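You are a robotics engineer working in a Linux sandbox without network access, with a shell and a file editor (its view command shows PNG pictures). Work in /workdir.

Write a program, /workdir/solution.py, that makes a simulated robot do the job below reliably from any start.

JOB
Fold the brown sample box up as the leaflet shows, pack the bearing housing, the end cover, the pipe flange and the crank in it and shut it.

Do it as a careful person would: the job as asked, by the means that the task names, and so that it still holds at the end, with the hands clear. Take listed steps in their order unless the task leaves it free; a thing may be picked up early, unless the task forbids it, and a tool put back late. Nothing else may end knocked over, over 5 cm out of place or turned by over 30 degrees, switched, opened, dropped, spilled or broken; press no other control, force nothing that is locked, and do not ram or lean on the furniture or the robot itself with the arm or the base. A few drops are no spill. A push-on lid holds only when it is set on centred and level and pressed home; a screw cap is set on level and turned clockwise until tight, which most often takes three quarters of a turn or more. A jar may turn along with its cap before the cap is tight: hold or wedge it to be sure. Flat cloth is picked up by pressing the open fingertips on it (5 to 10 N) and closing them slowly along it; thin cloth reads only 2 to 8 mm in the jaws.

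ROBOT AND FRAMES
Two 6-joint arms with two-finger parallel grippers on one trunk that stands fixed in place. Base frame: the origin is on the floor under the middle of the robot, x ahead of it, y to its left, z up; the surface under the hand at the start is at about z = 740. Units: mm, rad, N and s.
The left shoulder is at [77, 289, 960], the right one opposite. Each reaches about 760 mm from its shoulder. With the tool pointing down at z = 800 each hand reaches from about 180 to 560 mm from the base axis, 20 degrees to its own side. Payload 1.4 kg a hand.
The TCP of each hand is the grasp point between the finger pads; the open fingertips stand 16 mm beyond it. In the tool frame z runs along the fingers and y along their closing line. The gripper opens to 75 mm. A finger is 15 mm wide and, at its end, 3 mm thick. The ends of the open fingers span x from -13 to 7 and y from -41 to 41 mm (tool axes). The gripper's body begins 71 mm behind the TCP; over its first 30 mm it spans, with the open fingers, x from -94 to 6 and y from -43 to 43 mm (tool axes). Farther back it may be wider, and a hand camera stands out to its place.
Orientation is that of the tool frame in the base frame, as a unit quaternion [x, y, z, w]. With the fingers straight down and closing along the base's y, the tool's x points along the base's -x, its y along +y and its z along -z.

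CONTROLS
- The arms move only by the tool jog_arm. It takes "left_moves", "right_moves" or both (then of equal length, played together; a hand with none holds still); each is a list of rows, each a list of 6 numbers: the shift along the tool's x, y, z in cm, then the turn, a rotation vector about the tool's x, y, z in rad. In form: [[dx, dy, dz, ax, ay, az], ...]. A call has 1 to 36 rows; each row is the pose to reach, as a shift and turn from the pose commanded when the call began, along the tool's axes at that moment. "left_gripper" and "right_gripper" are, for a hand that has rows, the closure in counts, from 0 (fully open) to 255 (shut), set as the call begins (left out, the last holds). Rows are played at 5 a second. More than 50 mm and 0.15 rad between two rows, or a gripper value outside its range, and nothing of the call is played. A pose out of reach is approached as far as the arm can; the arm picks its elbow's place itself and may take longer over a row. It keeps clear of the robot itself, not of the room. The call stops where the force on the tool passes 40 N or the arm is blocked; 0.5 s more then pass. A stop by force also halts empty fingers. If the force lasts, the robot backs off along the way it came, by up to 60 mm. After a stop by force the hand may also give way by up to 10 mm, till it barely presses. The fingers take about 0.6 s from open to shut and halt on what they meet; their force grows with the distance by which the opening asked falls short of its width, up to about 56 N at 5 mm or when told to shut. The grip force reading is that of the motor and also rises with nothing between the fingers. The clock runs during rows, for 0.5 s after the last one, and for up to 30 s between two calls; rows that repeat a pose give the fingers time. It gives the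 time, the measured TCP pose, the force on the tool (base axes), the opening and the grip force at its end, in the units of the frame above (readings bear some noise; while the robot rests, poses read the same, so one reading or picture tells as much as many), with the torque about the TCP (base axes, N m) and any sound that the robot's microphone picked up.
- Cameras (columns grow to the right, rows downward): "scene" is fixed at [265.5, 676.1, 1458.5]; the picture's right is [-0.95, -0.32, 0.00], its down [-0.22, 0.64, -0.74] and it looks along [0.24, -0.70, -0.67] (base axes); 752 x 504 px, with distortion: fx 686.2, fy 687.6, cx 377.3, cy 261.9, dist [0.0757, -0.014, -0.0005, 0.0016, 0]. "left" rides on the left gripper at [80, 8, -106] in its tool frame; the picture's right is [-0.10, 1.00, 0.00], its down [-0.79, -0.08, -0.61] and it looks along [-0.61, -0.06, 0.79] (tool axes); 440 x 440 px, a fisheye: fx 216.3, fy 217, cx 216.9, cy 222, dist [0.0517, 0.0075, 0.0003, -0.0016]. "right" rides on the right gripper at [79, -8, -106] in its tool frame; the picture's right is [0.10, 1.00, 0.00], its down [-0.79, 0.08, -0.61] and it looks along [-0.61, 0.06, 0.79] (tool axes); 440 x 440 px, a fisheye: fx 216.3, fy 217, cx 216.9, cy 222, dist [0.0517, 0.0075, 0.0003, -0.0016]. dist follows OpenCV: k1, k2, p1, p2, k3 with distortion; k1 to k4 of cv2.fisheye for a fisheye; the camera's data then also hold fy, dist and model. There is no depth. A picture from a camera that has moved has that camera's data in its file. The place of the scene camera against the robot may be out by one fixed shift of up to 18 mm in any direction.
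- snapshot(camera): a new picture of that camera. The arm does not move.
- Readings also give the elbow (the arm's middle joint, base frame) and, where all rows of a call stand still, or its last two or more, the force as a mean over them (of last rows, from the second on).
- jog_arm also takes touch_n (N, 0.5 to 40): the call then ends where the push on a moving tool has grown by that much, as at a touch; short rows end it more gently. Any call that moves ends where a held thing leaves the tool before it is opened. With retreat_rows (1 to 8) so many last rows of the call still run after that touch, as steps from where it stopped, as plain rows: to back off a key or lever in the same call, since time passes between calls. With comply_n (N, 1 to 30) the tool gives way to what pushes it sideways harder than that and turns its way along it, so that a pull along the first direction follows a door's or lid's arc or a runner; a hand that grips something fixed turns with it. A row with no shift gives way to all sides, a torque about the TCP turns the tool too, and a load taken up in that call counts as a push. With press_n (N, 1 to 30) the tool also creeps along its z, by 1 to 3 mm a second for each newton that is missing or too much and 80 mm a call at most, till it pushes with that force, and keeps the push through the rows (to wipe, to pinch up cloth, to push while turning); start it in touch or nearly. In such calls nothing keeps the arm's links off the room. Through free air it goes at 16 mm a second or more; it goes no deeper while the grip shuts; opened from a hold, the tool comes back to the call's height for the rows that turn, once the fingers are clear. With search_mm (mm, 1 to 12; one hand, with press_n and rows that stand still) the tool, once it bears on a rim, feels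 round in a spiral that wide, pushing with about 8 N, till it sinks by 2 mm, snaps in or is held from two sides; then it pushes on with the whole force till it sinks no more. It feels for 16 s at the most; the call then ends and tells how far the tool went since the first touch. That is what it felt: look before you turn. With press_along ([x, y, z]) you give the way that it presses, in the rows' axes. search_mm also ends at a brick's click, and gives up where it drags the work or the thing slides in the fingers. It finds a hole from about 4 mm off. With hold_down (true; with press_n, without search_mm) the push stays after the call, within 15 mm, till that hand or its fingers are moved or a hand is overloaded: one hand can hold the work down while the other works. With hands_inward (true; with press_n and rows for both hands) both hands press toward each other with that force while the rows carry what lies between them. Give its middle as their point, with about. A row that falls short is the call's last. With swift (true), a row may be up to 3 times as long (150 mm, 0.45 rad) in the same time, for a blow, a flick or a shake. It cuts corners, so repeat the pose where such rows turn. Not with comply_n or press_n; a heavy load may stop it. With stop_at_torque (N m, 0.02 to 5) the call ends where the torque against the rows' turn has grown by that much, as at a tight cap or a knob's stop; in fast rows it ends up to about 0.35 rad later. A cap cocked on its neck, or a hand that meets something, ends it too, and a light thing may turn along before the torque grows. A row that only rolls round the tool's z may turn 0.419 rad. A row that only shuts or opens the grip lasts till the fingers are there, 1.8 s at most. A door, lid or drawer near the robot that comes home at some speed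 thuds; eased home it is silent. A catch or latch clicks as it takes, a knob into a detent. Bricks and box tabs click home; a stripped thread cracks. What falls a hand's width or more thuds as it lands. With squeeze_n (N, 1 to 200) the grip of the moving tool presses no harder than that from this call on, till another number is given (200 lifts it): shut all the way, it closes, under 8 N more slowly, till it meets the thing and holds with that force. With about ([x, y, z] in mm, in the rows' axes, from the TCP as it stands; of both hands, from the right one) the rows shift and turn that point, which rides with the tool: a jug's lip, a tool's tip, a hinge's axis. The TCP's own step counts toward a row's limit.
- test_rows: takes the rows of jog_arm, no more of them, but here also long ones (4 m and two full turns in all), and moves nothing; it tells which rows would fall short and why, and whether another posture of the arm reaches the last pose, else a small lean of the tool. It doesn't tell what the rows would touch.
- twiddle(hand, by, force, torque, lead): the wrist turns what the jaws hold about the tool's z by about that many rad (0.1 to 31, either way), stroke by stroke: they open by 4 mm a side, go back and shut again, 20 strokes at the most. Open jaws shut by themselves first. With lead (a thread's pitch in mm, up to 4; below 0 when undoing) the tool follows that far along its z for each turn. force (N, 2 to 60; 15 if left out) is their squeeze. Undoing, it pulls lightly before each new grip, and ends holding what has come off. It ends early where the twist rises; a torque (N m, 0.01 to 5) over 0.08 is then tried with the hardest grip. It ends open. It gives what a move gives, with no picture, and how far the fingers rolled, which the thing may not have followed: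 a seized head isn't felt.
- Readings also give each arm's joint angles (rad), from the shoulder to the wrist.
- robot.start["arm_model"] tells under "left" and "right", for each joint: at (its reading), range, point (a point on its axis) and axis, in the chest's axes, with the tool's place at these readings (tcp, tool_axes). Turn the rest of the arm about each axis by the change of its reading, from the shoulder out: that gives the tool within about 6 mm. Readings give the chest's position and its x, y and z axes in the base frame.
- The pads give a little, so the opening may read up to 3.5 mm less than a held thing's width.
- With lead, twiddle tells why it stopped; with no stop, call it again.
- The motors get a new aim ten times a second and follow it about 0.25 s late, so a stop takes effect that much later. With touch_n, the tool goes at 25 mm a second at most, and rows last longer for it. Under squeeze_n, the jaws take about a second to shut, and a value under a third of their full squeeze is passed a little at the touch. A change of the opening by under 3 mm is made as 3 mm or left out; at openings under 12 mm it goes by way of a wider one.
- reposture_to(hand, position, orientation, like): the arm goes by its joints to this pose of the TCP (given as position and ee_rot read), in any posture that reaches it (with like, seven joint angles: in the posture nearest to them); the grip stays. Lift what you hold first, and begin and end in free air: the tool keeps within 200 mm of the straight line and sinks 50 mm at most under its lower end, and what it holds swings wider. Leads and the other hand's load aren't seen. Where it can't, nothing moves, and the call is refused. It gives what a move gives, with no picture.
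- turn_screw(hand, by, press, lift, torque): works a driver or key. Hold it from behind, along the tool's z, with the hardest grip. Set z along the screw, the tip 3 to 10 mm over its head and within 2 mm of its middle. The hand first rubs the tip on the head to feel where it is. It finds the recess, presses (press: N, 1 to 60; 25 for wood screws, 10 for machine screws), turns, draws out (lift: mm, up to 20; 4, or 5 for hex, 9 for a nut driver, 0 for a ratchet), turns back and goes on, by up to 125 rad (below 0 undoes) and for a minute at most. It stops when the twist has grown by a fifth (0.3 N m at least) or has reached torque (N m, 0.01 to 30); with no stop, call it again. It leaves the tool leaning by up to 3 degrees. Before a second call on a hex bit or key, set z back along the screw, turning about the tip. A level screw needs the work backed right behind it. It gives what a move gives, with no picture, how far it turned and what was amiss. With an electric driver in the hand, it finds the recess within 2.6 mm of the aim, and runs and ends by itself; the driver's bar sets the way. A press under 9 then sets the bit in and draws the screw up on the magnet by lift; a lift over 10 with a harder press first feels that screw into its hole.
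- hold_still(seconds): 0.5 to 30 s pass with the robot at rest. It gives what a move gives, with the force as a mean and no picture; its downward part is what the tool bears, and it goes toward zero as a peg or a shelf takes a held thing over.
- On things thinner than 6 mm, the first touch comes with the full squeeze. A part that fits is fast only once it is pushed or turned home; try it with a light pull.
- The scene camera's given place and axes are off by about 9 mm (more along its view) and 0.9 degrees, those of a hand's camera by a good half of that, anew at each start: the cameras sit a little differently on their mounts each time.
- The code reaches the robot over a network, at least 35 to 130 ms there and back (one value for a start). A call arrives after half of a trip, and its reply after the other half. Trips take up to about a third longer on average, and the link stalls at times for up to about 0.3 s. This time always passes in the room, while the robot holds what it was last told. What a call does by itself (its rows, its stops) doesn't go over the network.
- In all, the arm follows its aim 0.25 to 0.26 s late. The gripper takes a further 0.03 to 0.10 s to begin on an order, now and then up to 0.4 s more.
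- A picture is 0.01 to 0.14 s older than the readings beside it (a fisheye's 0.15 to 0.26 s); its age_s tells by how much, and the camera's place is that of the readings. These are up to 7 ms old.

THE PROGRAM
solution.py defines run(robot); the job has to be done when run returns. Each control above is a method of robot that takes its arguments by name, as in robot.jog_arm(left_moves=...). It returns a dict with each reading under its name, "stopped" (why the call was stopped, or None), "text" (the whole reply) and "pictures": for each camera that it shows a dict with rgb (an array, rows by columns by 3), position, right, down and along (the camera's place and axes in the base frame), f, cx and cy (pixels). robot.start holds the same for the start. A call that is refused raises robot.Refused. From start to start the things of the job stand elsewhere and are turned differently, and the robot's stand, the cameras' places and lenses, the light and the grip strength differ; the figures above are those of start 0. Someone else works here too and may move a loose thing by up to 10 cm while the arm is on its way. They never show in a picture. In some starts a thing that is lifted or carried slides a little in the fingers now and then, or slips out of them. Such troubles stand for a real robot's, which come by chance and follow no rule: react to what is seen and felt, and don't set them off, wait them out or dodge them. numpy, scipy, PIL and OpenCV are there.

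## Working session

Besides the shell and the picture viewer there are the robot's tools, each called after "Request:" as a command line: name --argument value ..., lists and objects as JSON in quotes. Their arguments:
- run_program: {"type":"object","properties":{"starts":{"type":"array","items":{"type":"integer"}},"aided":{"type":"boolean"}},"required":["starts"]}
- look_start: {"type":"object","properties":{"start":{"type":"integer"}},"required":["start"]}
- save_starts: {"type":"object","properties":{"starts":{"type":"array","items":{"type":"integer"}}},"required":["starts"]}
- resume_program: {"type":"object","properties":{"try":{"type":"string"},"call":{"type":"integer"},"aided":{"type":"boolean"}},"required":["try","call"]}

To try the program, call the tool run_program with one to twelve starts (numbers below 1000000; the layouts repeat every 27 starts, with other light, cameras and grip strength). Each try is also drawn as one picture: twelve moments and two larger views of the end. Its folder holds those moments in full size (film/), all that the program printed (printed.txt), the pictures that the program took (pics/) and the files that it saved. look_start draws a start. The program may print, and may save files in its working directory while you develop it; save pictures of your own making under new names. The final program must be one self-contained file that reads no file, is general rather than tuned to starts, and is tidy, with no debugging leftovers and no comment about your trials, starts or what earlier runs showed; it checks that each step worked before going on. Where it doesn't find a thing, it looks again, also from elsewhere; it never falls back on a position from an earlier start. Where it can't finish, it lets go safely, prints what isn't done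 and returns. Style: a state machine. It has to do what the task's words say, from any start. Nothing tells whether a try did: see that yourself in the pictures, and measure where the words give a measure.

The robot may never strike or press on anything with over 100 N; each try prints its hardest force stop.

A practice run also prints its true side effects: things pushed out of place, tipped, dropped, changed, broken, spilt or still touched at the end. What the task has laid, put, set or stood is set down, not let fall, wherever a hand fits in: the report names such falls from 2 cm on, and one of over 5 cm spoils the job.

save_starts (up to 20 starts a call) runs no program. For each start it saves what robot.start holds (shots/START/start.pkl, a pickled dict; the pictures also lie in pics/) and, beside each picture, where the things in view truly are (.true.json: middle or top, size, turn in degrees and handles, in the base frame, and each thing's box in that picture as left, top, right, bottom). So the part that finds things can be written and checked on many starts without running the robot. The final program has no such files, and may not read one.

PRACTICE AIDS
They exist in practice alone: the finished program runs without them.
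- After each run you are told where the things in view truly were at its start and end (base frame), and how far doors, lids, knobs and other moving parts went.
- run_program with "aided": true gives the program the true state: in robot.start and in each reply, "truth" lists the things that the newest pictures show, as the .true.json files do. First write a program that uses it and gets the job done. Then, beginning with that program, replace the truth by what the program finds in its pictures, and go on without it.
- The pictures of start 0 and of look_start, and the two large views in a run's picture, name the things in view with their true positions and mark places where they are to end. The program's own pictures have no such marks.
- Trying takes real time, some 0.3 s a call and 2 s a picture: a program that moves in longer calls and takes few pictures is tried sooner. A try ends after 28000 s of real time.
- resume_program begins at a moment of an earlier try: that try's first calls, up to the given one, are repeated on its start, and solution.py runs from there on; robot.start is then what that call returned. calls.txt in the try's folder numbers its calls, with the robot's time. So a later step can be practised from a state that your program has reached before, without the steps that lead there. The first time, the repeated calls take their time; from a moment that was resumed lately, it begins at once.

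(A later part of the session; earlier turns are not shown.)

```bash
cd /workdir && cat src/a_core.py src/b_box.py
```

```text
"""Folds the brown sample box as its leaflet shows, packs four parts in it and shuts it.

Lengths are in mm; angles are in degrees unless they belong to a joint. Poses are 4x4 matrices.
"""
import itertools
import re

import cv2
import numpy as np
from scipy import ndimage, optimize
from scipy.spatial.transform import Rotation

SIDES = ("left", "right")
STIFFNESS = np.array([80.0, 80, 80, 10, 10, 10])    # N m/rad, from the shoulder to the wrist
FRICTION = np.array([0.5, 0.8, 0.8, 0.1, 0.1, 0.1])  # N m
TIP = np.array([0.0, 0, 16])                        # the end of the shut fingers, in the tool's frame
WRIST = np.array([-44.0, 0, -167])                  # where the last two joints' axes meet
SPAN = 75.0                                         # the widest opening
TABLE = 740.0


class Trouble(Exception):
    """A step did not work out."""


# ---------------------------------------------------------------- geometry

def vec(*values):
    return np.array(values, float)


def unit(v):
    v = np.asarray(v, float)
    return v / np.linalg.norm(v, axis=-1, keepdims=True)


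def sind(a):
    return np.sin(np.radians(a))


def cosd(a):
    return np.cos(np.radians(a))


def wrap(a, period=360.0):
    return (a + period / 2) % period - period / 2


def exp_rot(v):
    return cv2.Rodrigues(np.asarray(v, float))[0]


def log_rot(r):
    w = vec(r[2, 1] - r[1, 2], r[0, 2] - r[2, 0], r[1, 0] - r[0, 1]) / 2
    s, c = np.linalg.norm(w), (np.trace(r) - 1) / 2
    if c < -0.99:
        return Rotation.from_matrix(r).as_rotvec()
    return w * (np.arctan2(s, c) / s if s > 1e-9 else 1.0)


def turn(axis, degrees):
    return exp_rot(unit(axis) * np.radians(degrees))


def rot_x(a):
    return turn((1, 0, 0), a)


def rot_y(a):
    return turn((0, 1, 0), a)


def rot_z(a):
    return turn((0, 0, 1), a)


def pose(position=(0, 0, 0), rotation=None):
    t = np.eye(4)
    t[:3, 3] = position
    if rotation is not None:
        t[:3, :3] = rotation
    return t


def nudge(x):
    """The pose of a shift (mm) and a rotation vector (degrees)."""
    return pose(x[:3], exp_rot(np.radians(x[3:6])))


def inverse(t):
    return pose(-t[:3, :3].T @ t[:3, 3], t[:3, :3].T)


def apply(t, points):
    return np.asarray(points, float) @ t[:3, :3].T + t[:3, 3]


def shifted(t, shift):
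    return pose(t[:3, 3] + shift, t[:3, :3])


def orthonormal(r):
    u, _, v = np.linalg.svd(r)
    return u @ v


def blend(a, b, s):
    r = a[:3, :3] @ exp_rot(s * log_rot(a[:3, :3].T @ b[:3, :3]))
    return pose(a[:3, 3] + s * (b[:3, 3] - a[:3, 3]), r)


def gap(a, b):
    """Distance (mm) and angle (degrees) between two poses."""
    return (np.linalg.norm(a[:3, 3] - b[:3, 3]),
            np.degrees(np.linalg.norm(log_rot(a[:3, :3].T @ b[:3, :3]))))


def heading(v):
    return np.degrees(np.arctan2(v[1], v[0]))


def pointing_down(facing):
    """Tool axes with the fingers down and the camera's side toward the given heading."""
    return rot_z(facing) @ np.diag([1.0, -1.0, -1.0])


# ---------------------------------------------------------------- arms

class Chain:
    """The nominal kinematics of one arm."""

    def __init__(self, model, chest):
        used = [i for i, axis in enumerate(model["axis"]) if np.any(axis)]
        self.used = used
        self.at = np.array(model["at"])[used]
        self.low, self.high = np.array(model["range"])[used].T
        self.axes = unit(np.array(model["axis"])[used])
        self.points = np.array(model["point"])[used] + chest
        self.tool = pose(np.add(model["tcp"], chest), orthonormal(np.transpose(model["tool_axes"])))
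        self.shoulder = self.points[0]

    def frames(self, q):
        """The tool's pose with each joint's axis and a point on it."""
        r, t = np.eye(3), np.zeros(3)
        axes, points = np.empty((6, 3)), np.empty((6, 3))
        for i in range(6):
            axes[i], points[i] = r @ self.axes[i], r @ self.points[i] + t
            r = r @ exp_rot(self.axes[i] * (q[i] - self.at[i]))
            t = points[i] - r @ self.points[i]
        return pose(t, r) @ self.tool, axes, points

    def forward(self, q):
        return self.frames(q)[0]

    def jacobian(self, q):
        tool, axes, points = self.frames(q)
        return tool, np.vstack([np.cross(axes, tool[:3, 3] - points).T, axes.T])

    def guess(self, target):
        """Rough joint angles for a pose with the fingers more or less down."""
        def bearings(tool):
            wrist = apply(tool, WRIST) - self.shoulder
            return heading(wrist), wrap(heading(tool[:3, 0]) - heading(-wrist))
        q = self.at.copy()
        q[1:5] = 0.7, 1.4, 1.0, np.pi / 2
        swing, roll = np.radians(np.subtract(bearings(target), bearings(self.tool)))
        q[0] += swing * np.sign(self.axes[0, 2])
        q[5] += roll * np.sign(self.axes[5, 2])
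        return q

    def solve(self, target, seed):
        """Joint angles for a pose, near the seed and regardless of limits; None if too far."""
        q = np.array(seed, float)
        for _ in range(40):
            tool, jac = self.jacobian(q)
            error = np.r_[target[:3, 3] - tool[:3, 3], 200 * log_rot(target[:3, :3] @ tool[:3, :3].T)]
            if np.abs(error).max() < 0.02:
                return q
            jac[3:] *= 200
            step = np.linalg.solve(jac.T @ jac + 4 * np.eye(6), jac.T @ error)
            q += step * min(1.0, 0.5 / np.abs(step).max())
        return None

    def margin(self, q):
        return -1.0 if q is None else float(np.minimum(q - self.low, self.high - q).min())


class Hand:
    """One arm: its readings, what it was last told, and how far its readings are off."""

    def __init__(self, name, start):
        self.name = name
        self.sign = 1 if name == "left" else -1
        self.chain = Chain(start["arm_model"][name], np.array(start["chest position"]))
        self.offsets = np.zeros(6)
        self.shift = np.zeros(3)
        self.mount = np.eye(4)
        self.backlash = np.zeros(6)
        self.closure = 0
        self.load = None
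        self.q = None
        self.travel = np.zeros(6)
        self.read(start)
        self.sent, self.sent_q = self.reading.copy(), self.q.copy()

    def read(self, reply):
        name = self.name
        self.reading = pose(reply[name + "_position"], Rotation.from_quat(reply[name + "_ee_rot"]).as_matrix())
        q = np.array(reply[name + "_joint angles"])[self.chain.used]
        if self.q is not None:
            self.travel = np.clip(self.travel + (q - self.q) / 0.004, -1, 1)
        self.q = q
        self.width = reply[name + "_gripper_width"]
        self.force = np.array(reply.get(name + "_mean force", reply[name + "_contact_force"]))

    def true_pose(self, q):
        return shifted(self.chain.forward(q + self.offsets), self.shift)

    @property
    def pose(self):
        """Where the tool is."""
        return self.true_pose(self.q)

    @property
    def aim(self):
        """Where the tool would be if nothing held it back."""
        return self.true_pose(self.sent_q)

    def joints_for(self, target, seed=None):
        seed = self.chain.guess(target) if seed is None else seed + self.offsets
        q = self.chain.solve(shifted(target, -self.shift), seed)
        return None if q is None else q - self.offsets

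    def ease(self, targets):
        """How far (rad) the joints stay from their limits at all of these poses."""
        return min(self.chain.margin(self.joints_for(t)) for t in targets)

    def above(self, target, height):
        """Joint angles for the fingertips over a pose, as near to a height above the table as the arm gets."""
        for rise in [*np.arange(TABLE + height - apply(target, TIP)[2], 0, -10), 0]:
            q = self.joints_for(shifted(target, (0, 0, rise)))
            if self.chain.margin(q) > 0.02:
                return q
        return None

    def stance(self, x, y, height, facing=180.0, about_x=0.0, about_y=0.0):
        """A pose by its fingertips' place and its camera's heading; the right hand mirrors the left."""
        r = rot_x(self.sign * about_x) @ rot_y(about_y) @ pointing_down(self.sign * facing)
        return pose(vec(x, self.sign * y, TABLE + height) - r @ TIP, r)

    def lever(self, q, point):
        """Joint torques (N m) for each newton that a point of the tool exerts."""
        tool, axes, points = self.chain.frames(q + self.offsets)
        return np.cross(axes, apply(tool, point) - points) / 1000

    def pressing(self, target, force, point=TIP):
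        """The aim that makes the soft joints exert a force while the tool is at the target."""
        q = self.joints_for(target)
        if q is None:
            raise Trouble(f"the {self.name} hand can't reach {target[:3, 3].round()}")
        return self.true_pose(q + self.lever(q, point) @ force / STIFFNESS)

    def push(self, point=TIP):
        """The force that a point of the tool exerts, told by how far the joints give."""
        torque = STIFFNESS * (self.sent_q - self.q)
        return np.linalg.lstsq(self.lever(self.q, point) / FRICTION[:, None], torque / FRICTION, rcond=None)[0]


class Rig:
    """Moves the hands through true poses."""

    def __init__(self, robot):
        self.robot = robot
        self.hands = {name: Hand(name, robot.start) for name in SIDES}
        self.left, self.right = self.hands["left"], self.hands["right"]
        self.headroom = 100.0
        self.heard = ""

    def call(self, control, **arguments):
        reply = getattr(self.robot, control)(**arguments)
        if "clock" in reply:
            for hand in self.hands.values():
                hand.read(reply)
        self.heard += str(reply.get("heard", ""))
        return reply

    def other(self, hand):
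        return self.right if hand is self.left else self.left

    def reposture(self, hand, target):
        q = hand.joints_for(target)
        hand.sent, hand.sent_q = hand.chain.forward(q), q
        self.call("reposture_to", hand=hand.name, position=hand.sent[:3, 3].tolist(),
                  orientation=Rotation.from_matrix(hand.sent[:3, :3]).as_quat().tolist())

    def approach(self, hand, target, clear_of=None, **options):
        """Takes a hand to its work while the other one makes room for it, or for a later pose of it."""
        other, targets = self.other(hand), {hand: target}
        room = float(np.clip(other.sign * (target if clear_of is None else clear_of)[1, 3] + 340, 200, 450))
        if other.sign * other.aim[1, 3] < room - 10:
            targets[other] = other.stance(310, room, 160)
        self.travel(targets, **options)

    def travel(self, targets, height=None, **options):
        """Takes hands to their targets by way of a height above the table, swinging the joints."""
        paths, height = {}, height or self.headroom
        for hand, target in targets.items():
            first, last = hand.above(hand.aim, height), hand.above(target, height)
            if last is None:
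                raise Trouble(f"the {hand.name} hand can't get to {target[:3, 3].round()}")
            paths[hand] = hand.sent_q if first is None else first, last
        count = max(int(np.abs(last - first).max() / 0.13) + 2 for first, last in paths.values())
        for hand, (first, last) in paths.items():
            raised = (hand.above(hand.true_pose(q), height) for q in np.linspace(first, last, count))
            paths[hand] = [hand.true_pose(q) for q in raised if q is not None] + [targets[hand]]
        self.move(paths, step=45, turn_step=8.3, **options)

    def move(self, paths, step=30.0, turn_step=7.0, rest=0, grip=None, **options):
        """Plays the hands' lists of poses together; step is the longest way of one row."""
        paths = {h: [h.aim] + ([p] if isinstance(p, np.ndarray) else list(p)) for h, p in paths.items()}
        count = max(map(len, paths.values()))
        paths = {h: p + p[-1:] * (count - len(p)) for h, p in paths.items()}
        rows = {h: [h.sent_q] for h in paths}
        for i in range(1, count):
            spans = np.array([gap(p[i - 1], p[i]) for p in paths.values()]) / (step, turn_step)
            parts = int(np.ceil(spans.max() - 1e-2))
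            for hand, path in paths.items():
                for k in range(1, parts + 1):
                    target = blend(path[i - 1], path[i], k / parts)
                    q = hand.joints_for(target, rows[hand][-1])
                    if hand.chain.margin(q) < 0.005:
                        raise Trouble(f"the {hand.name} hand can't reach {target[:3, 3].round()}")
                    rows[hand].append(q)
        rows = {h: (r[1:] or r) + r[-1:] * rest for h, r in rows.items()}
        for hand, opening in (grip or {}).items():
            hand.closure = int(np.clip(round(255 * (1 - opening / SPAN)), 0, 255))
        for first in range(0, max(map(len, rows.values())), 36):
            self.play({h: r[first:first + 36] for h, r in rows.items()}, options)

    def play(self, rows, options):
        arguments = dict(options)
        for hand, joints in rows.items():
            poses = [hand.chain.forward(q) for q in joints]
            steps = [inverse(hand.sent) @ p for p in poses]
            arguments[hand.name + "_moves"] = [np.r_[s[:3, 3] / 10, log_rot(s[:3, :3])].tolist() for s in steps]
            arguments[hand.name + "_gripper"] = hand.closure
            hand.sent, hand.sent_q = poses[-1], joints[-1]
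        reply = self.call("jog_arm", **arguments)
        stop = reply["stopped"] or next((reply[key] for key in reply if "out of reach" in key), None)
        if not stop:
            return
        row = int(re.search(r"row (\d+)|$", stop)[1] or 1)
        count = max(map(len, rows.values()))
        rest = {hand: rows.get(hand, [hand.sent_q] * count)[row - 1:] for hand in self.hands.values()}
        for hand in self.hands.values() if reply["stopped"] else rows:
            hand.sent, hand.sent_q = hand.reading.copy(), hand.q.copy()
        if "left the tool" not in stop or any(hand.load for hand in rows):
            raise Trouble(stop)
        self.play(rest, options)


# ---------------------------------------------------------------- the box

CARD = 2.8


class Panel:
    """A piece of the flat blank (x to the box's right, y toward its lid) and the crease it turns about."""

    def __init__(self, parent, outline, crease=(0, 0), inward=0, width=0.0, length=0.0):
        self.parent, self.width, self.length = parent, width, length
        self.outline = np.array(outline, float)
        self.hinge = pose((*crease, CARD / 2), rot_z(inward))

    def mirrored(self):
        return Panel(self.parent.replace("left", "right"), self.outline[::-1] * (-1, 1),
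                     self.hinge[:2, 3] * (-1, 1), 180 - heading(self.hinge[:, 0]), self.width, self.length)


def symmetric(half):
    return half + [(-x, y) for x, y in half[::-1]]


PANELS = {
    "base": Panel(None, symmetric([(96.5, -76.5), (96.5, 76.5)])),
    "left side": Panel("base", [(-96.5, -73), (-96.5, 73), (-135.3, 73), (-135.3, -73)], (-96.5, 0), 0, 38.8, 146),
    "left front ear": Panel("left side", [(-100, -73.1), (-133.7, -73.1), (-133.7, -104), (-124, -123.4),
                                          (-100, -123.4)], (-117, -73.1), 90, 50.3, 34),
    "left back ear": Panel("left side", [(-100, 73.1), (-100, 120.3), (-124, 120.3), (-133.6, 100),
                                         (-133.6, 73.1)], (-117, 73.1), -90, 47.2, 34),
    "front wall": Panel("base", symmetric([(97.7, -115.6), (97.7, -76.5)]), (0, -76.5), 90, 39.1, 195),
    "wall top": Panel("front wall", symmetric([(93.5, -122.5), (93.5, -115.6)]), (0, -115.6), 90, 6.9, 187),
    "inner wall": Panel("wall top", symmetric([(36, -159.2), (36, -162.2), (70.5, -162.2), (70.5, -159.2),
                                               (90.7, -159.2), (90.7, -122.5)]), (0, -122.5), 90, 36.7, 181),
    "back wall": Panel("base", symmetric([(97, 76.5), (97, 115.6)]), (0, 76.5), -90, 39.1, 194),
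    "lid": Panel("back wall", symmetric([(92.5, 115.6), (92.5, 258.8)]), (0, 115.6), -90, 143.2, 185),
    "left wing": Panel("lid", [(-92.1, 121.5), (-92.1, 252.5), (-123.3, 240.5), (-123.3, 157), (-115, 141),
                               (-107, 130), (-100, 124)], (-92.1, 197), 0, 31.2, 131),
    "flap": Panel("lid", symmetric([(87, 258.8), (76, 291.7)]), (0, 258.8), -90, 32.9, 174),
}
PANELS.update({name.replace("left", "right"): panel.mirrored() for name, panel in PANELS.items() if "left" in name})


def lineage(name):
    """A panel and those that it hangs on."""
    return [name] + lineage(PANELS[name].parent) if name else []


def crease_moment(angle):
    """What a new crease resists with when it is bent that far, in N mm for each mm of its length."""
    return np.interp(angle, (0, 21, 90, 180), (0, 0.55, 1.0, 1.25))


def springback(peak):
    """Where a crease comes to rest after it was bent that far."""
    return np.interp(peak, (21, 88, 180), (0, 50, 107))


class Box:
    """Where the box lies and how far its creases are folded."""

    def __init__(self, place, angles=None):
        self.place = place
        self.angles = dict.fromkeys(PANELS, 0.0) | (angles or {})

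    def bent(self, angles):
        return Box(self.place, self.angles | angles)

    def hinge(self, name):
        """The frame of a crease: x toward the parent panel, y along the crease, z off the inner face."""
        return self.frame(PANELS[name].parent) @ PANELS[name].hinge

    def leaf(self, name):
        """The crease's frame as it turns with its panel, which lies along -x."""
        return self.hinge(name) @ pose(rotation=rot_y(self.angles[name]))

    def frame(self, name):
        """Carries points of the flat blank to where this panel has them now."""
        return self.place if name == "base" else self.leaf(name) @ inverse(PANELS[name].hinge)

    def point(self, x, y, z=0.0):
        return apply(self.place, (x, y, z))

    def corners(self, name):
        return apply(self.frame(name), np.insert(PANELS[name].outline, 2, CARD, axis=1))

    def extent(self):
        """The greatest x, y and z of any of its corners."""
        return np.vstack([self.corners(name) for name in PANELS]).max(axis=0)

    def edge_height(self, name):
        """How far a panel's free edge has risen."""
        return apply(self.leaf(name), (-PANELS[name].width, 0, 0))[2] - TABLE - CARD / 2

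    def glide(self, target, pivot, limit):
        """Places along a slide to the target that turns about a pivot and keeps the box short of x = limit."""
        middle = pose((*pivot, 0))
        places = [blend(self.place @ middle, target @ middle, s) @ inverse(middle) for s in np.linspace(0, 1, 13)]
        excess = [max(Box(place, self.angles).extent()[0] - limit, 0) for place in places]
        return [self.place] + [shifted(place, (-e, 0, 0)) for place, e in zip(places[1:], excess[1:])]
```

```bash
cd /workdir && cat src/c_ops.py
```

```text
# ---------------------------------------------------------------- folding

FRONT = ("front wall", "wall top", "inner wall")


def across(frame, point, lean, way, offset=TIP):
    """The tool closing across a crease, with its offset at a point of the crease's frame.

    A positive lean turns it the way the panel folds. With way 1 the tool's y points to the parent panel."""
    r = rot_y(lean) @ pointing_down(90 * way)
    return frame @ pose(np.asarray(point, float) - r @ offset, r)


def fingertip(way, opening, back=0.0):
    """The inner edge of a finger's end (way 1: the finger on the tool's +y), or of its pad further back."""
    return vec(0, way * opening / 2, TIP[2] - back)


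def best_way(hand, frame, points):
    """Which way round the hand gets more easily to these (point, lean) pairs."""
    return max((1, -1), key=lambda way: hand.ease([across(frame, p, lean, way) for p, lean in points]))


def touching(point, r):
    """The tool with these axes and the end of its shut fingers at a point."""
    return pose(point - r @ TIP, r)


class Folder:
    """What the hands do to the box. Each move notes what it should have changed, for the next look."""

    def __init__(self, rig):
        self.rig = rig
        self.box = None
        self.hoped = {}

    def hold(self, hand, point, toward, force=22.0, lean=-8.0):
        """Pins the card to the table with the shut fingers, their flat side toward the other hand's work."""
        frame = pose(point, rot_z(heading(toward)))
        target = across(frame, (0, 0, 0), lean, best_way(hand, frame, [((0, 0, 0), lean)]))
        self.rig.approach(hand, shifted(target, (0, 0, 20)), grip={hand: 0})
        self.rig.move({hand: [target, hand.pressing(target, vec(0, 0, -force))]}, step=14)

    def let_go(self, hand):
        """Takes the weight off pressing fingers, then lifts them."""
        self.rig.move({hand: [hand.pose, shifted(hand.pose, (0, 0, 50))]}, step=20)

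    def lift(self, hand, name, along=0.0, roll=32.0):
        """Pinches a flat panel by its edge, the other finger standing beyond the crease, and tips it up."""
        rig, frame = self.rig, self.box.hinge(name)
        width = PANELS[name].width * cosd(self.box.angles[name])
        heel = vec(12, along, CARD / 2)
        way = best_way(hand, frame, [(heel, 0), (heel, roll)])
        level, wide = -4.0, width + 19

        def at(lean, opening, force, rise=0.0):
            finger = fingertip(way, opening)
            return hand.pressing(across(frame, heel + (0, 0, rise), lean, way, finger), vec(0, 0, -force), finger)

        self.hoped = {name: 18}
        rig.approach(hand, at(level, wide, 0, 25), grip={hand: wide}, squeeze_n=200)
        rig.move({hand: [at(level, wide, 0, 4), at(level, wide, 2), at(level, wide, 14)]}, step=10)
        rig.move({hand: at(level, wide - 8, 14)}, grip={hand: 10}, rest=2, squeeze_n=8)
        heel[0] = 6
        rig.move({hand: at(level, hand.width, 22)}, step=12)
        rig.move({hand: hand.aim}, squeeze_n=13, rest=2)
        pinched = hand.width
        REP(hand, 'pinched')
        rig.move({hand: [at(15, pinched, 21), at(roll, pinched, 19)]}, step=45, turn_step=6)
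        rig.call("hold_still", seconds=2)
        REP(hand, 'rolled')
        rig.move({hand: at(roll - 4, pinched, 5)}, step=20, grip={hand: pinched + 4}, squeeze_n=200)
        rig.move({hand: [at(roll - 10, wide, 3), at(roll / 2, wide, 0, 8), at(0, wide, 0, 40)]}, grip={hand: wide})

    def follow(self, hand, stations, point, stride=8, most=5.0):
        """Leads a point of the tool through (pose, force) stations, pushing harder where it lags.

        Returns the index of the station that it got to."""
        track = np.array([apply(target, point) for target, _ in stations])
        forward = unit(np.gradient(track, axis=0))
        last = len(stations) - 1
        done, extra, tries = 0, 0.0, 0
        for _ in range(2 * last // stride + 3):
            goal = min(done + stride, last)
            path = []
            for i in np.linspace(done, goal, 4)[1:].round().astype(int):
                friction = np.clip(3 * forward[i], -1, 1) * (0.6, 0.6, 1.5)
                path.append(hand.pressing(stations[i][0], stations[i][1] + friction + extra * forward[i], point))
            self.rig.move({hand: path}, step=12)
            done = int(np.argmin(np.linalg.norm(track - apply(hand.pose, point), axis=1)))
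            lag = (track[goal] - apply(hand.pose, point)) @ forward[goal]
            extra = float(np.clip(extra + 0.2 * lag, -2, most))
            tries += goal == last
            if done >= last - 1 or tries == 4:
                break
        REP(hand, f'follow {done}/{last} extra {extra:.1f}', point)
        return done

    def sweep(self, hand, name, stages, lean=(-30.0, -30.0), crush=False, ease_out=False):
        """Gets a finger behind a panel that stands off the table and pushes it through these stages.

        To crush is to press the panel right over afterwards, so that it stays upright when let go."""
        rig, box = self.rig, self.box
        chain, opening = list(stages[-1]), 24.0
        frame = box.hinge(chain[0])
        local, axes = inverse(frame), frame[:3, :3]
        width = PANELS[name].width
        begin = np.array([box.angles[k] for k in chain])
        keys = np.array([begin] + [v for v in ([s[k] for k in chain] for s in stages) if sum(v) > begin.sum()])
        slopes = keys.sum(1)
        edge = apply(local @ box.leaf(name), (-width, 0, -CARD / 2))
        depth = float(np.clip((edge[2] + CARD / 2 - 0.5) / cosd(lean[0]), 2, 9))
        last = apply(local @ box.bent(stages[-1]).leaf(name), (-width, 0, 0))
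        way = best_way(hand, frame, [(edge, lean[0]), (last, lean[1])])
        finger = fingertip(-way, opening)

        def contact(angles):
            """The tool's pose and the force that it takes."""
            bent, slope = box.bent(dict(zip(chain, angles))), sum(angles)
            tilt = np.interp(slope, (100, max(slopes[-1], 101)), lean)
            on_edge = slope < 90 + tilt
            point = apply(local @ bent.leaf(name), (-width + (0 if on_edge else depth), 0, -CARD / 2))
            arms = np.array([point - (local @ bent.hinge(k))[:3, 3] for k in chain])
            moments = [crease_moment(a) * PANELS[k].length for k, a in zip(chain, angles)]
            push = np.linalg.lstsq(np.c_[arms[:, 2], -arms[:, 0]], moments, rcond=0.1)[0]
            force = vec(push[0], 0, push[1]) + np.interp(slope, (25, 60), (4, 0)) * vec(cosd(slope), 0, -sind(slope))
            return across(frame, point, tilt, way, fingertip(-way, opening, depth * on_edge)), axes @ force

        self.hoped = dict(zip(chain, springback(vec(165) if crush else keys[-1])))
        states = [[np.interp(s, slopes, k) for k in keys.T] for s in np.arange(slopes[0], slopes[-1] + 1.5, 3)]
        stations = [contact(angles) for angles in states]
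        first = stations[0][0]
        outside = shifted(first, -10 * axes[:, 0])
        rig.travel({hand: shifted(outside, (0, 0, 25))}, grip={hand: opening})
        rig.move({hand: [hand.pressing(outside, vec(0, 0, -1.5), finger),
                         hand.pressing(first, axes @ vec(4 * (slopes[0] < 45), 0, -0.5), finger)]}, step=10)
        peak = np.array(states[self.follow(hand, stations, finger)])
        if crush:
            peak = vec(157)
            for force in np.arange(17, 33, 3):
                rig.move({hand: hand.pressing(hand.pose, axes @ vec(0.35, 0, -0.94) * force, finger)}, step=6)
                x, _, z = apply(local @ hand.pose, finger)
                if heading((-x, z)) % 360 > peak[0] and force > 22:
                    break
        rig.call("hold_still", seconds=4)
        REP(hand, f'peak {peak}', finger)
        path = []
        for s in np.linspace(0.2, 1, 5):
            target, force = contact(peak + s * (springback(peak) - 6 - peak))
            path.append(hand.pressing(target, force * (1 - s), finger))
        if ease_out:
            inner = fingertip(way, opening)
            path += [across(frame, (6, 0, 27), -10, way, inner),
                     hand.pressing(across(frame, (-9, 0, 26), -15, way, inner), axes @ vec(-2.2, 0, 0), inner)]
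            rig.move({hand: path}, step=12, rest=2)
            path = [across(frame, (5, 0, 28), -10, way, inner)]
            rig.move({hand: path + [shifted(path[-1], (0, 0, 35))]}, step=15)
        else:
            rig.move({hand: path + [shifted(path[-1], axes @ vec(-12, 0, 35))]}, step=15)

    def ear_path(self, hand, name, peak=140.0):
        """How easily the shut, upright fingers sweep an ear of a raised side in, and their (pose, force) stations."""
        box = self.box
        angles = np.arange(box.angles[name] - 18, peak + 2, 5)
        leaves = [box.bent({name: a}).leaf(name) for a in angles]
        top = np.sign(leaves[0][2, 1])
        options = []
        for turned in (0, 90, -90):
            r, stations = pointing_down(heading(leaves[-1][:, 2]) + turned), []
            for leaf, angle in zip(leaves, angles):
                normal = unit(leaf[:3, 2] * (1, 1, 0))
                seen = r.T @ normal
                bulk = max(7 * seen[0], -14 * seen[0]) + 6 * abs(seen[1])
                point = apply(leaf, (-32, 16 * top, -CARD / 2)) - bulk * normal - (0, 0, 15)
                stations.append((touching(point, r), normal * crease_moment(angle - box.angles[name])))
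            options.append((min(0.3, hand.ease([t for t, _ in stations[::-7] + stations[:1]])), stations))
        return max(options, key=lambda option: option[0])

    def tuck_ear(self, hand, name):
        rig, stations = self.rig, self.ear_path(hand, name)[1]
        self.hoped = {name: 84}
        rig.approach(hand, shifted(stations[0][0], (0, 0, 35)), grip={hand: 0}, height=70)
        rig.move({hand: stations[0][0]}, step=12)
        done = self.follow(hand, stations, TIP, stride=10, most=3)
        rig.call("hold_still", seconds=4)
        back = [t for t, _ in stations[max(done - 15, 0):done + 1:3]][::-1]
        rig.move({hand: back + [shifted(back[-1], (0, 0, 35))]}, step=15)

    def roll_in(self, hand):
        """Turns the curled inner wall down behind the front wall and presses its tabs into their slots."""
        rig, box = self.rig, self.box
        frame = box.hinge("front wall")
        local, axes = inverse(frame), frame[:3, :3]
        begin = np.array([box.angles[k] for k in FRONT])
        keys = np.array([begin - (8, 0, 0), (91, begin[1] + 6, begin[2] + 6), (91, 97, max(40, begin[2] + 8))])
        slopes = np.maximum.accumulate(keys.sum(1))
        opening, lean = 46.0, -5.0
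        way = best_way(hand, frame, [((-10, 0, 60), lean), ((10, 0, 10), lean)])
        finger = fingertip(way, opening + 2)
        stations = []
        for slope in np.arange(slopes[0], slopes[-1], 3):
            angles = [np.interp(slope, slopes, k) for k in keys.T]
            leaf = local @ box.bent(dict(zip(FRONT, angles))).leaf("inner wall")
            force = vec(np.interp(slope, (slopes[0], slopes[1], 185, 225), (1, 3.5, 2.5, 0)), 0,
                        np.interp(slope, (120, 170, 220), (0, -4, -6)))
            stations.append((across(frame, apply(leaf, (-27, 0, -CARD / 2)), lean, way, finger), axes @ force))
        self.hoped = dict(zip(FRONT, (89, 82, 97)))
        rig.travel({hand: shifted(stations[0][0], axes @ vec(-8, 0, 14))}, grip={hand: opening})
        self.follow(hand, stations, finger)
        for width, height, force in ((34, 16, 4), (25, 10, 6), (25, 4, 8), (25, 5, 3), (0, 5, 1)):
            astride = across(frame, (max(width, 10) / 2 - CARD / 2, 0, height), lean * width / 40, way)
            rig.move({hand: hand.pressing(astride, axes @ vec(0.5, 0, -force))}, step=8, grip={hand: width},
                     squeeze_n=200)
            REP(hand, f'shut {width}')
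        rig.move({hand: hand.pressing(astride, vec(0, 0, -22))}, step=8, squeeze_n=14, rest=2)
        REP(hand, 'pressed')
        rig.move({hand: astride}, step=12)
        rig.move({hand: astride}, grip={hand: 60}, squeeze_n=200, rest=1)
        rig.move({hand: shifted(astride, (0, 0, 60))})

    def drag(self, places):
        """Slides the flat blank under the fingertips of both hands, through as many of these places as they can."""
        rig, box = self.rig, self.box
        options = []
        for along, slant in itertools.product(range(-40, 171, 30), (-20, 0, 20)):
            paths = {}
            for hand in rig.hands.values():
                spot = box.point(0, along, CARD) + rot_z(slant) @ vec(0, 85 * hand.sign, 0)
                paths[hand] = [touching(apply(p @ inverse(box.place), spot), pointing_down(175 * hand.sign))
                               for p in places]
            apart = [(a - b)[:2, 3] for a, b in zip(*paths.values())]
            count = len(list(itertools.takewhile(
                lambda i: abs(apart[i][0]) < 70 and all(h.ease([p[i]]) > 0.1 and p[i][0, 3] > 260
                                                        for h, p in paths.items()), range(len(places)))))
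            nearest_x = min(t[0, 3] for p in paths.values() for t in p[:max(count, 1)])
            options.append((count + min(nearest_x - 345, 0) / 8 - abs(slant) / 100, count, paths))
        _, count, paths = max(options, key=lambda option: option[0])
        P('   drag', count, [p[0][:2, 3] for p in paths.values()])
        if count < 2:
            raise Trouble("the hands can't slide the blank from where it lies")
        rig.travel({h: shifted(p[0], (0, 0, 20)) for h, p in paths.items()}, grip=dict.fromkeys(paths, 0))
        for hand, tips in paths.items():
            first, last = tips[0], tips[count - 1]
            pull = 2.2 * unit(last[:3, 3] - first[:3, 3] + 1e-6)
            paths[hand] = ([first, hand.pressing(first, vec(0, 0, -6))]
                           + [hand.pressing(t, pull + (0, 0, -6)) for t in tips[:count]]
                           + [hand.pressing(last, vec(0, 0, -6)), last, shifted(last, (0, 0, 30))])
        self.box = Box(places[count - 1], box.angles)
        rig.move(paths, step=12)

    def carry(self, places):
        """Takes the box by a standing side and slides it through as many of these places as one grasp allows."""
        rig, box = self.rig, self.box
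        options = []
        for hand, side, along, way in itertools.product(rig.hands.values(), SIDES, (0, -30, 30), (1, -1)):
            grasp = inverse(box.place) @ across(box.leaf(side + " side"), (-24, along, 0), -90, way)
            path = list(itertools.takewhile(lambda t: hand.ease([t, t @ pose((0, 0, -35))]) > 0.1,
                                            (p @ grasp for p in places)))
            options.append((hand, path))
        hand, path = max(options, key=lambda option: len(option[1]))
        P('   carry', hand.name, len(path))
        if len(path) < 2:
            raise Trouble("no hand can slide the box from where it stands")
        inmost = min(path, key=lambda t: hand.sign * t[1, 3])
        rig.approach(hand, path[0] @ pose((0, 0, -30)), clear_of=inmost, grip={hand: 30}, squeeze_n=200)
        rig.move({hand: path[0]}, step=12)
        rig.move({hand: path[0]}, grip={hand: 0}, squeeze_n=20, rest=3)
        self.box = Box(places[len(path) - 1], box.angles)
        rig.move({hand: path}, step=20)
        rig.move({hand: path[-1]}, grip={hand: 26}, squeeze_n=200)
        rig.move({hand: path[-1] @ pose((0, 0, -30))}, step=15)

    def raise_lid(self, hand, name):
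        """Takes the lid by a wing and swings it upright, so that the back wall stays raised."""
        rig, box, other = self.rig, self.box, self.rig.other(hand)
        axes = box.place[:3, :3]
        slopes = np.arange(box.angles["back wall"], 86, 6)
        path = []
        for slope in slopes:
            bent = box.bent({"back wall": slope, "lid": slope / 5, name: 76})
            r = axes @ rot_y(14 * hand.sign) @ rot_x(-slope / 6) @ pointing_down(90)
            path.append(touching(apply(bent.frame(name), (110 * hand.sign, 212, CARD / 2)) + r @ vec(3, 0, 6), r))
        pin = touching(box.point(-45 * hand.sign, -20, CARD),
                       axes @ rot_y(-18 * hand.sign) @ rot_x(-4) @ pointing_down(90 + 90 * hand.sign))
        rig.approach(other, shifted(pin, (0, 0, 50)), grip={other: 0})
        rig.move({other: [pin, other.pressing(pin, vec(0, 0, -22))]}, step=14)
        outward = axes[:, 0] * hand.sign
        self.hoped = {"back wall": 34, "lid": 0}
        rig.travel({hand: shifted(path[0], 5 * outward + (0, 0, 35))}, grip={hand: 40}, squeeze_n=200)
        rig.move({hand: shifted(path[0], 5 * outward)}, step=12)
        rig.move({hand: path[0]}, grip={hand: 0}, squeeze_n=22, rest=4)
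        rig.move({hand: path[0]}, squeeze_n=7, rest=2)
        REP(hand, 'gripped')
        rig.move({hand: path}, step=20)
        rig.call("hold_still", seconds=3)
        REP(hand, 'pulled')
        down = [t for t, slope in zip(path, slopes) if slope > 32][::-1]
        rig.move({hand: down}, step=20)
        REP(hand, 'lowered')
        free = shifted(down[-1], 8 * outward)
        rig.move({hand: free}, grip={hand: 36}, squeeze_n=200)
        rig.move({hand: shifted(free, 10 * outward + (0, 0, 45))}, step=15)
        self.let_go(other)

    def lower_lid(self):
        """Presses both wings in and leads the lid down between the hands, till the wings are inside."""
        rig, box = self.rig, self.box
        begin = vec(box.angles["back wall"], box.angles["lid"])
        keys = np.array([begin, (max(begin[0] + 1, 90), max(begin[1], 10)), (91, 76)])
        slopes = keys.sum(1)
        wings = {rig.left: "right wing", rig.right: "left wing"}

        def contact(hand, slope, fold=90.0, force=0.0, away=0.0):
            back, lid = (np.interp(slope, slopes, k) for k in keys.T)
            bent = box.bent({"back wall": back, "lid": lid, wings[hand]: fold})
            inward = box.place[:3, 0] * -hand.sign
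            point = apply(bent.frame(wings[hand]), (hand.sign * 109, 218, 0)) - away * inward
            finger = fingertip(-hand.sign, 6) - (3, 0, 0)
            target = across(pose(point, rot_z(heading(inward) - 5 * hand.sign)), (0, 0, 0), -20, -hand.sign, finger)
            weight = np.interp(slope, (70, 90, 130, 160), (-1, 3, 3, 2)) if force else 0
            return hand.pressing(target, force * inward - vec(0, 0, weight), finger)

        first, last = slopes[0], slopes[-1]
        self.hoped = {"back wall": 90, "lid": 60, "left wing": 86, "right wing": 86}
        rig.travel({h: shifted(contact(h, first, 45, away=14), (0, 0, 30)) for h in wings},
                   grip=dict.fromkeys(wings, 0))
        rig.move({h: [contact(h, first, 45, away=14), contact(h, first, 55, 1), contact(h, first, 90, 6.5)]
                  for h in wings}, step=10, rest=2)
        for slopes_now in np.linspace(first, last, 25)[1:].reshape(-1, 3):
            rig.move({h: [contact(h, s, 90, 6.5) for s in slopes_now] for h in wings}, step=12)
            REP(rig.left, f'slope {slopes_now[-1]:.0f}')
        rig.move({h: [contact(h, last, away=6), shifted(contact(h, last, away=15), (0, 0, 60))] for h in wings}, step=15)

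    def press_lid(self, hand):
        """Pushes the lid home along its arc with the shut fingers."""
        rig, box = self.rig, self.box
        r = pointing_down(170 * hand.sign)
        path = [touching(apply(box.bent({"lid": a}).frame("lid"), (25 * hand.sign, 228, 0)), r)
                for a in np.linspace(min(box.angles["lid"], 80) - 8, 90, 7)]
        self.hoped = {"back wall": 90, "lid": 91}
        rig.approach(hand, shifted(path[0], (0, 0, 10)), grip={hand: 0})
        rig.move({hand: [hand.pressing(t, vec(0, 0, -f)) for t, f in zip(path, np.linspace(0, 4, len(path)))]}, step=8)
        rig.move({hand: hand.pressing(path[-1], vec(0, 0, -9))}, step=8)
        rig.call("hold_still", seconds=4)
        REP(hand, 'lid pressed')
        self.let_go(hand)
```

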